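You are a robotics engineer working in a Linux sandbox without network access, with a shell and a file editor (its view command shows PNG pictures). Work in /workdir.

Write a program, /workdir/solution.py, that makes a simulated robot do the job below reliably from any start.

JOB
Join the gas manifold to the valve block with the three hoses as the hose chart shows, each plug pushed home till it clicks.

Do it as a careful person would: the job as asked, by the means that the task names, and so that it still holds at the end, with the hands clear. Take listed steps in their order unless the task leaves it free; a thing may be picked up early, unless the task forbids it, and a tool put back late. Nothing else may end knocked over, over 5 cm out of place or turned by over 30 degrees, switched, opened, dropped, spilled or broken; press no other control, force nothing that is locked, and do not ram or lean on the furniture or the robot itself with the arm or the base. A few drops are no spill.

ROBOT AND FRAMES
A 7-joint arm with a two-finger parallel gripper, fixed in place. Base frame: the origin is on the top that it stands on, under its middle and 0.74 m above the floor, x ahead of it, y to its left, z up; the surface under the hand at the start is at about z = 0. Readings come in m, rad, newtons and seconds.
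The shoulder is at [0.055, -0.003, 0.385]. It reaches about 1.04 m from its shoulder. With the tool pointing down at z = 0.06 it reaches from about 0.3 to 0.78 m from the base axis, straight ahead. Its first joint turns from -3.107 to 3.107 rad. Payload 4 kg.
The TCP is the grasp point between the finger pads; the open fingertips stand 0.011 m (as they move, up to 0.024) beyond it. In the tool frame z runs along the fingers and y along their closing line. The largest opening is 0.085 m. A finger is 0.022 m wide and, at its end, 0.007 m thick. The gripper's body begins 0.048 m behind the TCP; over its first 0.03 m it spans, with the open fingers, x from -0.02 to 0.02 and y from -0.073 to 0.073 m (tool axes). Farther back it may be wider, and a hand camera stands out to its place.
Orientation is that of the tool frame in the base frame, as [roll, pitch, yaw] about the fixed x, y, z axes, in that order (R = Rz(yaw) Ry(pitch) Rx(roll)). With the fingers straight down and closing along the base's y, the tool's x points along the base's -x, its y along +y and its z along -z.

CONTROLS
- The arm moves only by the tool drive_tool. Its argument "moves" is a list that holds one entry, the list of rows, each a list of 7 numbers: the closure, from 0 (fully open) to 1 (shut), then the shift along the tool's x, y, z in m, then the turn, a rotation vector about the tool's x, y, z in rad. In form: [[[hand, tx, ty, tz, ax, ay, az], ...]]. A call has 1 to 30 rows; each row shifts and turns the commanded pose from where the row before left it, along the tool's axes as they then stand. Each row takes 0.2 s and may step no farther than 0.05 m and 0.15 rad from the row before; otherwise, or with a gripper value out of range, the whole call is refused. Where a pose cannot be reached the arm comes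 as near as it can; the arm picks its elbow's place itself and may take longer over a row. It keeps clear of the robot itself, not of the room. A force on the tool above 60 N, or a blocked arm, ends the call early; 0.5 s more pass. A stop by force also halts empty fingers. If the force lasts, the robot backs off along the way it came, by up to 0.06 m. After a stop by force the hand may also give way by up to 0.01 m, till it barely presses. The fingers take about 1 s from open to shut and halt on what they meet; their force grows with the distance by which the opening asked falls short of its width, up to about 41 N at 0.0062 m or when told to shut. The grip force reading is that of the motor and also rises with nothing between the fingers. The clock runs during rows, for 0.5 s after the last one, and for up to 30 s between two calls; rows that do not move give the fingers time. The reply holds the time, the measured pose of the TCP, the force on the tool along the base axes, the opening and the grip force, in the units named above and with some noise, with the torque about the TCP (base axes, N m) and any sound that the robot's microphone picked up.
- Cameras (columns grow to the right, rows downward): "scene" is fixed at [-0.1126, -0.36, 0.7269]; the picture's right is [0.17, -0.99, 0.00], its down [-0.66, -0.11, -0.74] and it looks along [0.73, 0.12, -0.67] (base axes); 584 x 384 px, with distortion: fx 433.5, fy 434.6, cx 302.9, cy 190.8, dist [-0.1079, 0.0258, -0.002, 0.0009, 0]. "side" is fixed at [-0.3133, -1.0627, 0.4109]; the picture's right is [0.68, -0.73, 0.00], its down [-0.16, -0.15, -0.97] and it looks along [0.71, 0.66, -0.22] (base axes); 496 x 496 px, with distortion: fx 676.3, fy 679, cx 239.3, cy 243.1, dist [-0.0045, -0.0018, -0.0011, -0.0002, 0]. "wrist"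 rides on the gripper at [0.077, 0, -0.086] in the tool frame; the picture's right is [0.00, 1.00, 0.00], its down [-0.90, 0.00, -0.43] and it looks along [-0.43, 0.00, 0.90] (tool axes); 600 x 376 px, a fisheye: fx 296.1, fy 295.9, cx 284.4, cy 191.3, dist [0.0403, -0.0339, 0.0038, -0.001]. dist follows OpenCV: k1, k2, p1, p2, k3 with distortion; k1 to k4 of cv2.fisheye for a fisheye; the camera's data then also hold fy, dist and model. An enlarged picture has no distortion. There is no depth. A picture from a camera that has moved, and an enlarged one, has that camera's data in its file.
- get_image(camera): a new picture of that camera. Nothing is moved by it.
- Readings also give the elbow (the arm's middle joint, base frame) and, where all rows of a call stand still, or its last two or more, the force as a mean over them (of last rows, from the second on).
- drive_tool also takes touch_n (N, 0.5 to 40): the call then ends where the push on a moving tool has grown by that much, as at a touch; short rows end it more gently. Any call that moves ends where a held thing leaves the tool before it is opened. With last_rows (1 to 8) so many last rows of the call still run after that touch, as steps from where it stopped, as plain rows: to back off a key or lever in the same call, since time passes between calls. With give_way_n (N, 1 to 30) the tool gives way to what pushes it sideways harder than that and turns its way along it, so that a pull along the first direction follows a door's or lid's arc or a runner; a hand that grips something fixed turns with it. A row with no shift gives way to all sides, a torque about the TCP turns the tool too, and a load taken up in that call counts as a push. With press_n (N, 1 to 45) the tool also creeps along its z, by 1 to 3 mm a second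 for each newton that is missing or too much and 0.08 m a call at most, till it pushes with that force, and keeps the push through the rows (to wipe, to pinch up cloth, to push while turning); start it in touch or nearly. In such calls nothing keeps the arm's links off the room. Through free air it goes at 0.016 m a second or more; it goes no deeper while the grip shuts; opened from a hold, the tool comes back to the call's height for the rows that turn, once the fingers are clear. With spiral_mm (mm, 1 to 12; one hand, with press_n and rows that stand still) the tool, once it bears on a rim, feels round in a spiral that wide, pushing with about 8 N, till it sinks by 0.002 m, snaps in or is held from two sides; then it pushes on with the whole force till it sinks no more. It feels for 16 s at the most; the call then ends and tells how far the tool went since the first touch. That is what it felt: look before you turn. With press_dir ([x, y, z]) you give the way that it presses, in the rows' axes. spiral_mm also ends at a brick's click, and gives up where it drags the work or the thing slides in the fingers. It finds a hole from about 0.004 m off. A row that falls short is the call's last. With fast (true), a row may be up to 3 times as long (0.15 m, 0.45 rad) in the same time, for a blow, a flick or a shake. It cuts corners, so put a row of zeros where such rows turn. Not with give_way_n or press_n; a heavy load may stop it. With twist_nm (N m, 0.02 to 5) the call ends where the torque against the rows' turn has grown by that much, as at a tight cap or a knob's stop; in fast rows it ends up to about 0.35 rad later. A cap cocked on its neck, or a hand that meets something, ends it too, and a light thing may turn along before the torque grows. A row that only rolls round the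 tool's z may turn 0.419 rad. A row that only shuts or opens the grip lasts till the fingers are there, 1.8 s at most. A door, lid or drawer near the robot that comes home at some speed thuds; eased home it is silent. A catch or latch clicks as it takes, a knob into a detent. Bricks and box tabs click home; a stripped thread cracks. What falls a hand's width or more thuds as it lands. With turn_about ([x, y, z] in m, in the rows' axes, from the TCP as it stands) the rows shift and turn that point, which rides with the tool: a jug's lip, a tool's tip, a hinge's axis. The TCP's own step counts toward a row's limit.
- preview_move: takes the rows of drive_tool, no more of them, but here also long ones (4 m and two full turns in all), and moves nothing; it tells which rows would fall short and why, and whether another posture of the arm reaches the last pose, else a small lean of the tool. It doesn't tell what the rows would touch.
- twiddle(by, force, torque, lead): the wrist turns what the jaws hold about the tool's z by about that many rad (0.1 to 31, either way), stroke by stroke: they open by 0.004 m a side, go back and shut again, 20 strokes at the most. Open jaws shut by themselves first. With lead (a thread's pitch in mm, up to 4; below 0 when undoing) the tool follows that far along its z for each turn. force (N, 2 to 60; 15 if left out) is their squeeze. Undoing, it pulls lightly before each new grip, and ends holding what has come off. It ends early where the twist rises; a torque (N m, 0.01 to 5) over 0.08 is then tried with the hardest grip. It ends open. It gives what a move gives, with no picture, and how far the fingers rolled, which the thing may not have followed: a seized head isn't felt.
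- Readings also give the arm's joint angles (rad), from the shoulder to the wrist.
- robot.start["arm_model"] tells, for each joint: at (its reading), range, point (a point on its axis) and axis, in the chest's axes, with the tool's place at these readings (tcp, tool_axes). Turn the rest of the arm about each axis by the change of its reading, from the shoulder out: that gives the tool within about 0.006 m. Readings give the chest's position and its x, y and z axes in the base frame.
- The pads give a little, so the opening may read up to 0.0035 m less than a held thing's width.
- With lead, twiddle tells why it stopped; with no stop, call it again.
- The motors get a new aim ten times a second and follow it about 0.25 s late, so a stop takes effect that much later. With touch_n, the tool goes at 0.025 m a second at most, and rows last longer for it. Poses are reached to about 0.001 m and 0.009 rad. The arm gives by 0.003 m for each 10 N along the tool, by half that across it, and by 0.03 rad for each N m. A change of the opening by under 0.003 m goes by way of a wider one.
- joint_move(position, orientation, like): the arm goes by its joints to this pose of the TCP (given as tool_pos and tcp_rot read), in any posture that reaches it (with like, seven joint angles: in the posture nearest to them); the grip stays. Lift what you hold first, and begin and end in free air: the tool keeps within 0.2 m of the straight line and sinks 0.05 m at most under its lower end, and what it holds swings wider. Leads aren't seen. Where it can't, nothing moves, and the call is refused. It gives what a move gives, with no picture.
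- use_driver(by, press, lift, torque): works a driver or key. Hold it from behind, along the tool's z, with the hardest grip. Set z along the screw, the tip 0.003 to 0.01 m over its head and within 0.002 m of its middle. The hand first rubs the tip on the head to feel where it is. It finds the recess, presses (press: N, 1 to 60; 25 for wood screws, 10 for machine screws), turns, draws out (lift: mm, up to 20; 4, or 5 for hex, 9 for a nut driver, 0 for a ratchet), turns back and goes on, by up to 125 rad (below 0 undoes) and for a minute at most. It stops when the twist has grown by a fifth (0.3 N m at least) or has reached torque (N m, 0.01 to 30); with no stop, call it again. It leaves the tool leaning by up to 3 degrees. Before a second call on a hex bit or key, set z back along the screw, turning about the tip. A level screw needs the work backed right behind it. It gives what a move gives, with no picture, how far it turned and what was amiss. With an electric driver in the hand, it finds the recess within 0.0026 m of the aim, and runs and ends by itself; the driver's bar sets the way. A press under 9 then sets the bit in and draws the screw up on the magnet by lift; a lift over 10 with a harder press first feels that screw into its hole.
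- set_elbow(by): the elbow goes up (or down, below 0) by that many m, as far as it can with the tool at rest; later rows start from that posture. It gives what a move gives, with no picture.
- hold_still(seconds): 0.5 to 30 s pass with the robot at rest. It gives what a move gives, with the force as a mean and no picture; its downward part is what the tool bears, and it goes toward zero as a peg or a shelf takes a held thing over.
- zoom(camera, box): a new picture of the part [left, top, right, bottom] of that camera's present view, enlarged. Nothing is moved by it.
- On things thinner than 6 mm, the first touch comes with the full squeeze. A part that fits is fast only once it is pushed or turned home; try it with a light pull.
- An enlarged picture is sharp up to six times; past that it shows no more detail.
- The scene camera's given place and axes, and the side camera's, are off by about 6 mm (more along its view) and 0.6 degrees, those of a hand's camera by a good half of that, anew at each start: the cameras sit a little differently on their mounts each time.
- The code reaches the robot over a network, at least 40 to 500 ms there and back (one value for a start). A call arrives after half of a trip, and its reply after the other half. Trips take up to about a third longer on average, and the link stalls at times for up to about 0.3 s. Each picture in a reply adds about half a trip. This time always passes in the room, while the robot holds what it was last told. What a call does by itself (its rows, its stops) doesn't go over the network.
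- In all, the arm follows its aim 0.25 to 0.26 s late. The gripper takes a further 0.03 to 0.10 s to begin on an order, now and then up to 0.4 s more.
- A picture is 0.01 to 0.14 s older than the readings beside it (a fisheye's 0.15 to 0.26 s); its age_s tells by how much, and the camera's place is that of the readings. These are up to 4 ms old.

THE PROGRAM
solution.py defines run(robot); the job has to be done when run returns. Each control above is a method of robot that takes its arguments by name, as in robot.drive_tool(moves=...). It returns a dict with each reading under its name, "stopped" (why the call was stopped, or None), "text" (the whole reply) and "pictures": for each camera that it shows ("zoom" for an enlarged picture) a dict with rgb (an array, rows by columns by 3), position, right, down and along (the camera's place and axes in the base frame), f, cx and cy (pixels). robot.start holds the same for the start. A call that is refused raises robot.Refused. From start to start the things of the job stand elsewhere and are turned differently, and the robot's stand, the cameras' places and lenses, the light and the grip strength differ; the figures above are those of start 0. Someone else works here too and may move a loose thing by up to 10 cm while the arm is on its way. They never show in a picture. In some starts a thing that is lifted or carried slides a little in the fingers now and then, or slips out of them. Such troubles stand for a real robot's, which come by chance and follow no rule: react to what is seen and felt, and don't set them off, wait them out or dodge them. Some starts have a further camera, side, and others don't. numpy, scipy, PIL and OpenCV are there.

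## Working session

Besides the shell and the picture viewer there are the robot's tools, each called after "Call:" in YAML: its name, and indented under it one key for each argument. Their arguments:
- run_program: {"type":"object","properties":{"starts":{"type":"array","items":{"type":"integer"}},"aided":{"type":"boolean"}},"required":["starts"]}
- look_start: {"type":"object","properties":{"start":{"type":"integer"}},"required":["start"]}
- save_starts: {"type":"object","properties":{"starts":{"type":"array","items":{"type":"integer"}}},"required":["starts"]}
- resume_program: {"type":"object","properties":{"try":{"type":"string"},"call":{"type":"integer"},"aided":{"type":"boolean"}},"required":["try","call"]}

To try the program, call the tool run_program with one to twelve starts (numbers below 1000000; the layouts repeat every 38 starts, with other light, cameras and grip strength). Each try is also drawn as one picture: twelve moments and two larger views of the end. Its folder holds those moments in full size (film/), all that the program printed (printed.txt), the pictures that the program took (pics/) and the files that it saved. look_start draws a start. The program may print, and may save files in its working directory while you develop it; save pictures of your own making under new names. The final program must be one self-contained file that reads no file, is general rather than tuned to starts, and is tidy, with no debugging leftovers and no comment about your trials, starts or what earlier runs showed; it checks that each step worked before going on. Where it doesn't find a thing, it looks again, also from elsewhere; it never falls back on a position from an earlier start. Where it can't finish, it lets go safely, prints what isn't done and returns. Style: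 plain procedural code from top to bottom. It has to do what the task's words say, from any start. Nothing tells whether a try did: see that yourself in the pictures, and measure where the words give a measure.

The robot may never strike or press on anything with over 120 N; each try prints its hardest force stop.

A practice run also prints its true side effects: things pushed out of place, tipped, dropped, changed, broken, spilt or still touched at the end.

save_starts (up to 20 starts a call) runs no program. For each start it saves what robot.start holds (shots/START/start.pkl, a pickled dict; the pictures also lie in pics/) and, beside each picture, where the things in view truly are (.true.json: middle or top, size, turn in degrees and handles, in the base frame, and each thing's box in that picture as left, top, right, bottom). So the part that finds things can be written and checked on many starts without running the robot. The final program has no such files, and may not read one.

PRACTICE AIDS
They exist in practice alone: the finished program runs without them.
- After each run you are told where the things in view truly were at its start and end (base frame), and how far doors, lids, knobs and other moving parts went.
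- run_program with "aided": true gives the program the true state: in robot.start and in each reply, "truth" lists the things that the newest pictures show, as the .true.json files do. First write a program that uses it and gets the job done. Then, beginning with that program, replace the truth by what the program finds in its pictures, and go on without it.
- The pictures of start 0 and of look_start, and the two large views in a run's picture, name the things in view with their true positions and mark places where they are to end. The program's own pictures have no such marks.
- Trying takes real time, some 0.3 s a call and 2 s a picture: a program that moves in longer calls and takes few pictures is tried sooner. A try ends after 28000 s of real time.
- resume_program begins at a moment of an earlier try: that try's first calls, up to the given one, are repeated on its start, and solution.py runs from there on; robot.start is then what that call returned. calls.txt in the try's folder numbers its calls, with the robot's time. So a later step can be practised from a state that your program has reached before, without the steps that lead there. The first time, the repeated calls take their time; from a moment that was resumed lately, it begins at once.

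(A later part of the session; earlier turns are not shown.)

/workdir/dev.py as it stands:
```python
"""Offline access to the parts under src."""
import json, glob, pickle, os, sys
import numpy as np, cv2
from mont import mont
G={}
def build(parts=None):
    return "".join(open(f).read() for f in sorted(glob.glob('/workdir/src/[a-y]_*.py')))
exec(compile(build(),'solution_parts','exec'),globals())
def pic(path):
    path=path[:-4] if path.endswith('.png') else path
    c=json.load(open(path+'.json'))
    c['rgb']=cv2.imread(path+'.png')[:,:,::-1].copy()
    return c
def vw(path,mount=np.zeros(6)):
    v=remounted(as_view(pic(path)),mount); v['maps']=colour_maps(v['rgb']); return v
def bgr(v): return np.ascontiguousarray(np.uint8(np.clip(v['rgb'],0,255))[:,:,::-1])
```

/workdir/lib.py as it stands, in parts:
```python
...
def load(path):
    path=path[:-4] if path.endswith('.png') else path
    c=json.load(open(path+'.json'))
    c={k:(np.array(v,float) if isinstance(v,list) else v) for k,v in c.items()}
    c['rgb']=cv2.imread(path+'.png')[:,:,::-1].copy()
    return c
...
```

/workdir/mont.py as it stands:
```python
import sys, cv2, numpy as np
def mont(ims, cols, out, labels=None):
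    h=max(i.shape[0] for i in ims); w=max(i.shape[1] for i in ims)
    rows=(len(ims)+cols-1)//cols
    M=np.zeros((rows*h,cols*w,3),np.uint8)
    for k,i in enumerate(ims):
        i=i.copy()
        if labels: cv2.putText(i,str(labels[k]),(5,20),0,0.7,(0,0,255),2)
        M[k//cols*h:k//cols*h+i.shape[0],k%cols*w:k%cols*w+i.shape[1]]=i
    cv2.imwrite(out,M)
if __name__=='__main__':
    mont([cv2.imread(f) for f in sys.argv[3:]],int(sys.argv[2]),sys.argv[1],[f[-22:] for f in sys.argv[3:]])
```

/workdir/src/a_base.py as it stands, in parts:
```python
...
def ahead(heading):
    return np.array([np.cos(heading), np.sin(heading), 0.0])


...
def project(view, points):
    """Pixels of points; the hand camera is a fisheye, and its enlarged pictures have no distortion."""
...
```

View /workdir/v/a.png

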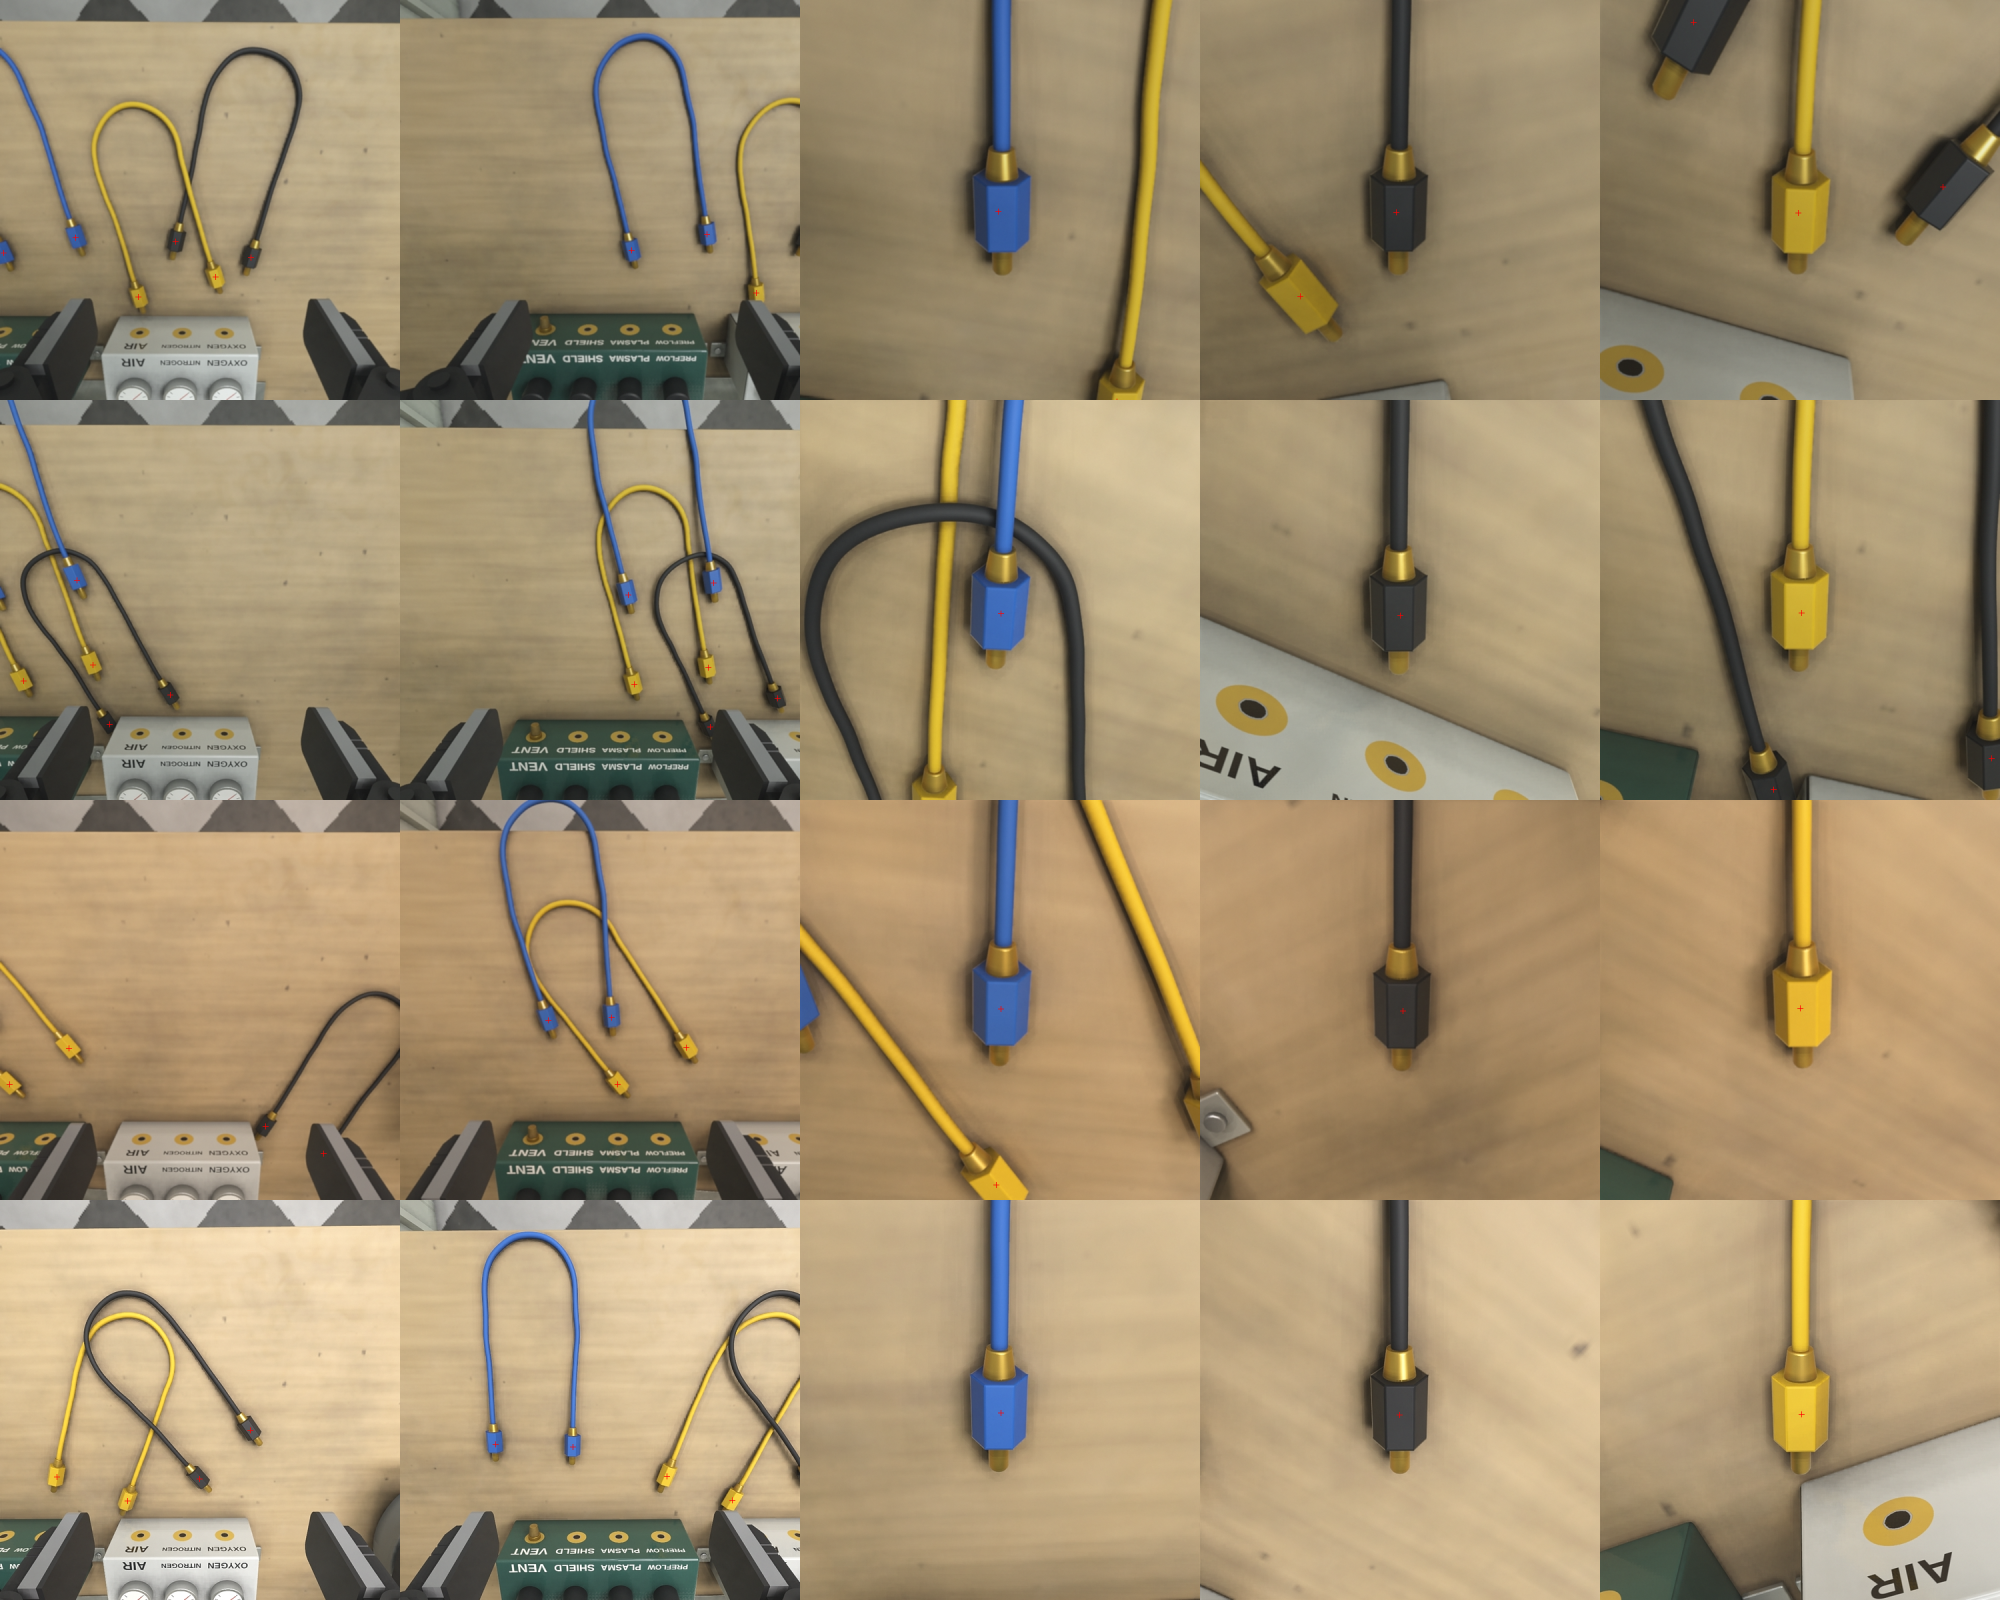

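```bash
cd /workdir && cat > t5.py <<'EOF'
from dev import *
m0=np.r_[0.00059,0.00446,-0.00302,np.radians([0.231,-0.173,0.080])]
def ringpts(s,r,n=16): a=np.linspace(0,2*np.pi,n,endpoint=False); return np.c_[np.full(n,s),r*np.cos(a),r*np.sin(a)]
def draw(v,c,h,K=3):
    R=Rotation.from_euler('z',h).as_matrix()
    p0=project(v,c); half=int(0.036*v['focal'][0]/np.linalg.norm(c-v['eye']))
    K=600/(2*half)
    M=np.array([[K,0,300-K*p0[0]],[0,K,300-K*p0[1]]])
    im=cv2.warpAffine(bgr(v),M,(600,600),flags=cv2.INTER_CUBIC)
    im=np.uint8(255*(im/255)**0.7)
    for pts in (np.r_[ringpts(-.013,.0104,6),ringpts(.013,.0104,6)],np.r_[ringpts(.013,.004),ringpts(.027,.004)],np.r_[ringpts(-.013,.006),ringpts(-.023,.0045)]):
        q=project(v,c+pts@R.T)@M[:,:2].T+M[:,2]
        cv2.polylines(im,[np.int32(cv2.convexHull(np.float32(q))*16)],True,(0,0,255),1,cv2.LINE_AA,4)
    return im
ims=[]
for n in ('033','037','041','044','048'):
    v=vw(f'runs/005_start0/pics/{n}_zoom',m0); h=np.radians(88)
    ims.append(draw(v,np.array([0.278,-0.167,0.009])-0.002*ahead(h),h))
for s in (26,):
    blocks,mount,T,views=pickle.load(open(f'runs/009_start{s}/data.pkl','rb'))
    for v,t in zip(views[2:],T[::2]):
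        h=np.radians(t['yaw']+90); ims.append(draw(v,np.array(t['centre'])-0.002*ahead(h),h))
mont(ims,4,'v/a.png')
EOF
python3 t5.py
```

```text
(no output)
```

View /workdir/v/a.png

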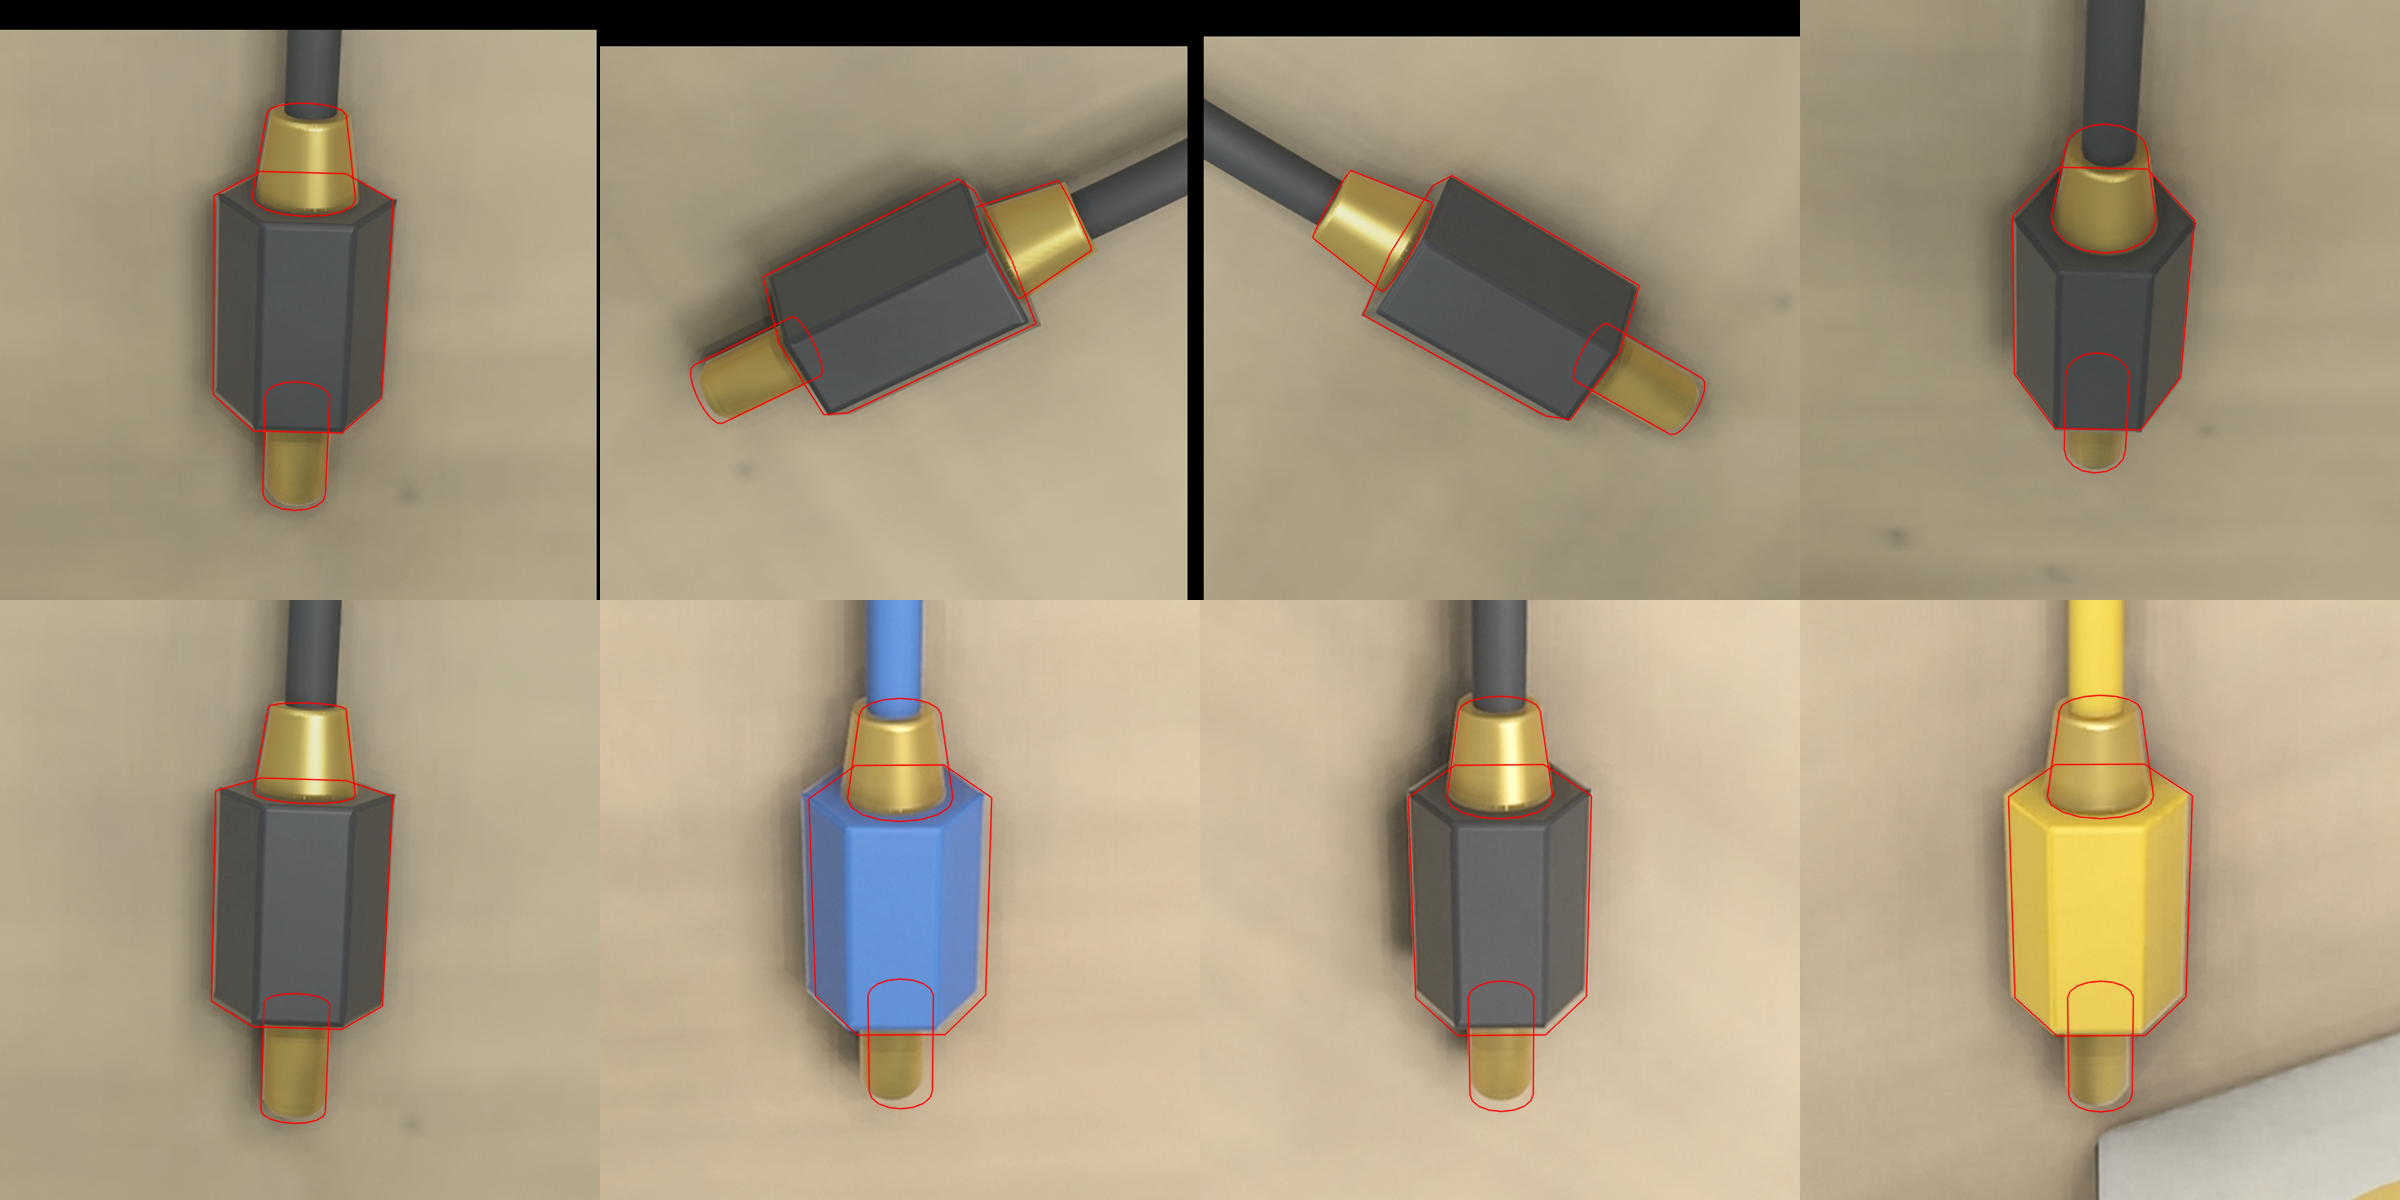

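```bash
cd /workdir && ls runs/007_start0/pics/*.png | tr '\n' ' '; python3 mont.py v/a.png 4 $(ls runs/007_start0/pics/*zoom.png | head -12); cat runs/007_start0/solution.py | tail -60
```

```text
runs/007_start0/pics/000_scene.png runs/007_start0/pics/000_side.png runs/007_start0/pics/000_wrist.png runs/007_start0/pics/002_scene.png runs/007_start0/pics/003_wrist.png runs/007_start0/pics/015_zoom.png runs/007_start0/pics/018_zoom.png runs/007_start0/pics/024_scene.png runs/007_start0/pics/025_wrist.png runs/007_start0/pics/037_zoom.png runs/007_start0/pics/040_zoom.png runs/007_start0/pics/046_scene.png runs/007_start0/pics/047_wrist.png runs/007_start0/pics/059_zoom.png runs/007_start0/pics/062_zoom.png runs/007_start0/pics/068_scene.png runs/007_start0/pics/069_wrist.png runs/007_start0/pics/081_zoom.png runs/007_start0/pics/084_zoom.png runs/007_start0/pics/090_scene.png runs/007_start0/pics/091_wrist.png runs/007_start0/pics/103_zoom.png runs/007_start0/pics/105_zoom.png runs/007_start0/pics/111_scene.png runs/007_start0/pics/112_wrist.png runs/007_start0/pics/123_zoom.png runs/007_start0/pics/126_zoom.png runs/007_start0/pics/131_scene.png runs/007_start0/pics/132_wrist.png         rows.append([grip,*(R.T@(p1-p0)/n),*(rv/n)]); R=R@Rot.from_rotvec(rv/n).as_matrix()
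    return [[float(v) for v in r] for r in rows]
class A: pass
def go(robot,p,R,grip,step=0.04,quiet=False,**kw):
    p=np.array(p,float)
    rows=rows_to(*pose(A.last),p,R,grip,step)+[[grip,0,0,0,0,0,0]]
    for i in range(0,len(rows),30):
        A.last=robot.drive_tool(moves=[rows[i:i+30]],**kw)
    p1,R1=pose(A.last)
    if not quiet or A.last['stopped']: print('go',p.round(4),'err',((p1-p)*1000).round(1),np.degrees(Rot.from_matrix(R1@R.T).as_rotvec()).round(2),A.last['stopped'],A.last['force'],A.last['finger_gap'],A.last['time_s'])
    return A.last
def show(r,tag=''):
    print(tag,r['time_s'],r['tool_pos'],r['tcp_rot'],r['force'],r['finger_gap'],[l for l in r['text'].split('\n') if l.split(':')[0] not in ('time_s','tool_pos','tcp_rot','force','wrist_torque','finger_gap','grip_force','joint angles','elbow','chest position','chest axes') and not l.startswith('joints allow')])
def rows(robot,rs,tag='',**kw):
    A.last=robot.drive_tool(moves=[rs],**kw); show(A.last,tag); return A.last
def plugs(robot):
    r=robot.get_image(camera='scene')
    for t in r['truth']:
        if 'plug' in t['name']: print('   ',t['name'],t['centre'],t['yaw'],t['tilt'])
LEAN=0.2
def truth(robot,col):
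    T={}
    for cam in ('scene','wrist'):
        for t in robot.get_image(camera=cam)['truth']:
            if 'plug' in t['name']: T[tuple(t['centre'])]=t
    print('   ',[(t['name'][:3],t['centre'],t['yaw'],t['tilt']) for t in T.values()])
    return sorted([t for t in T.values() if t['name'].startswith(col) and t['centre'][2]<0.035],key=lambda t:t['centre'][0])
def do(robot,col,idx,sx):
    t=truth(robot,col)[idx]
    h=np.radians(90+t['yaw']); a=np.array([np.cos(h),np.sin(h),0])
    R=tool_frame(h,LEAN); c=np.array(t['centre'])
    p=c-a*0.010+[0,0,0.0175]
    go(robot,p+[0,0,0.10],R,0.55,quiet=True)
    go(robot,p+[0,0,0.02],R,0.55,quiet=True)
    go(robot,p,R,0.55,step=0.01,quiet=True)
    go(robot,p,R,0.55,step=0.01)
    rows(robot,[[1,0,0,0,0,0,0]],'shut')
    p0,R0=pose(A.last); off=R0.T@(c-p0); off[1]=0
    go(robot,p+[0,0,0.06],R,1,step=0.02,quiet=True)
    R=tool_frame(np.pi/2,LEAN)
    q=np.array([sx,-0.0808-0.030,0.045])-R@off
    go(robot,q+[0,-0.03,0.02],R,1,step=0.025,quiet=True)
    go(robot,q,R,1,step=0.01,quiet=True)
    go(robot,q,R,1)
    robot.zoom(camera='wrist',box=[214,170,354,310])
    d=[float(v) for v in R.T@[0,1,0]]
    r=rows(robot,[[1,0,0,0,0,0,0]]*5,'press',press_n=25,press_dir=d,spiral_mm=4)
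    robot.zoom(camera='wrist',box=[214,170,354,310])
    rows(robot,[[1,*(-0.004*v for v in d),0,0,0]]*5,'pull',touch_n=30)
    rows(robot,[[0.6,0,0,0,0,0,0]],'open')
    go(robot,pose(A.last)[0]+[0,-0.02,0.12],R,0.6,quiet=True)
    go(robot,[0.5,-0.2,0.3],tool_frame(np.pi/2,0),0.3,quiet=True)
def run(robot):
    A.last=robot.start
    go(robot,[0.5,-0.2,0.3],tool_frame(np.pi/2,0),0.3,quiet=True)
    X=np.array([0.335,0.39,0.445,0.57,0.625,0.68])+0.0002
    do(robot,'yellow',1,X[5]); do(robot,'yellow',0,X[2])
    do(robot,'black',1,X[3]); do(robot,'black',0,X[1])
    do(robot,'blue',0,X[0]); do(robot,'blue',0,X[4])
    truth(robot,'x')
```

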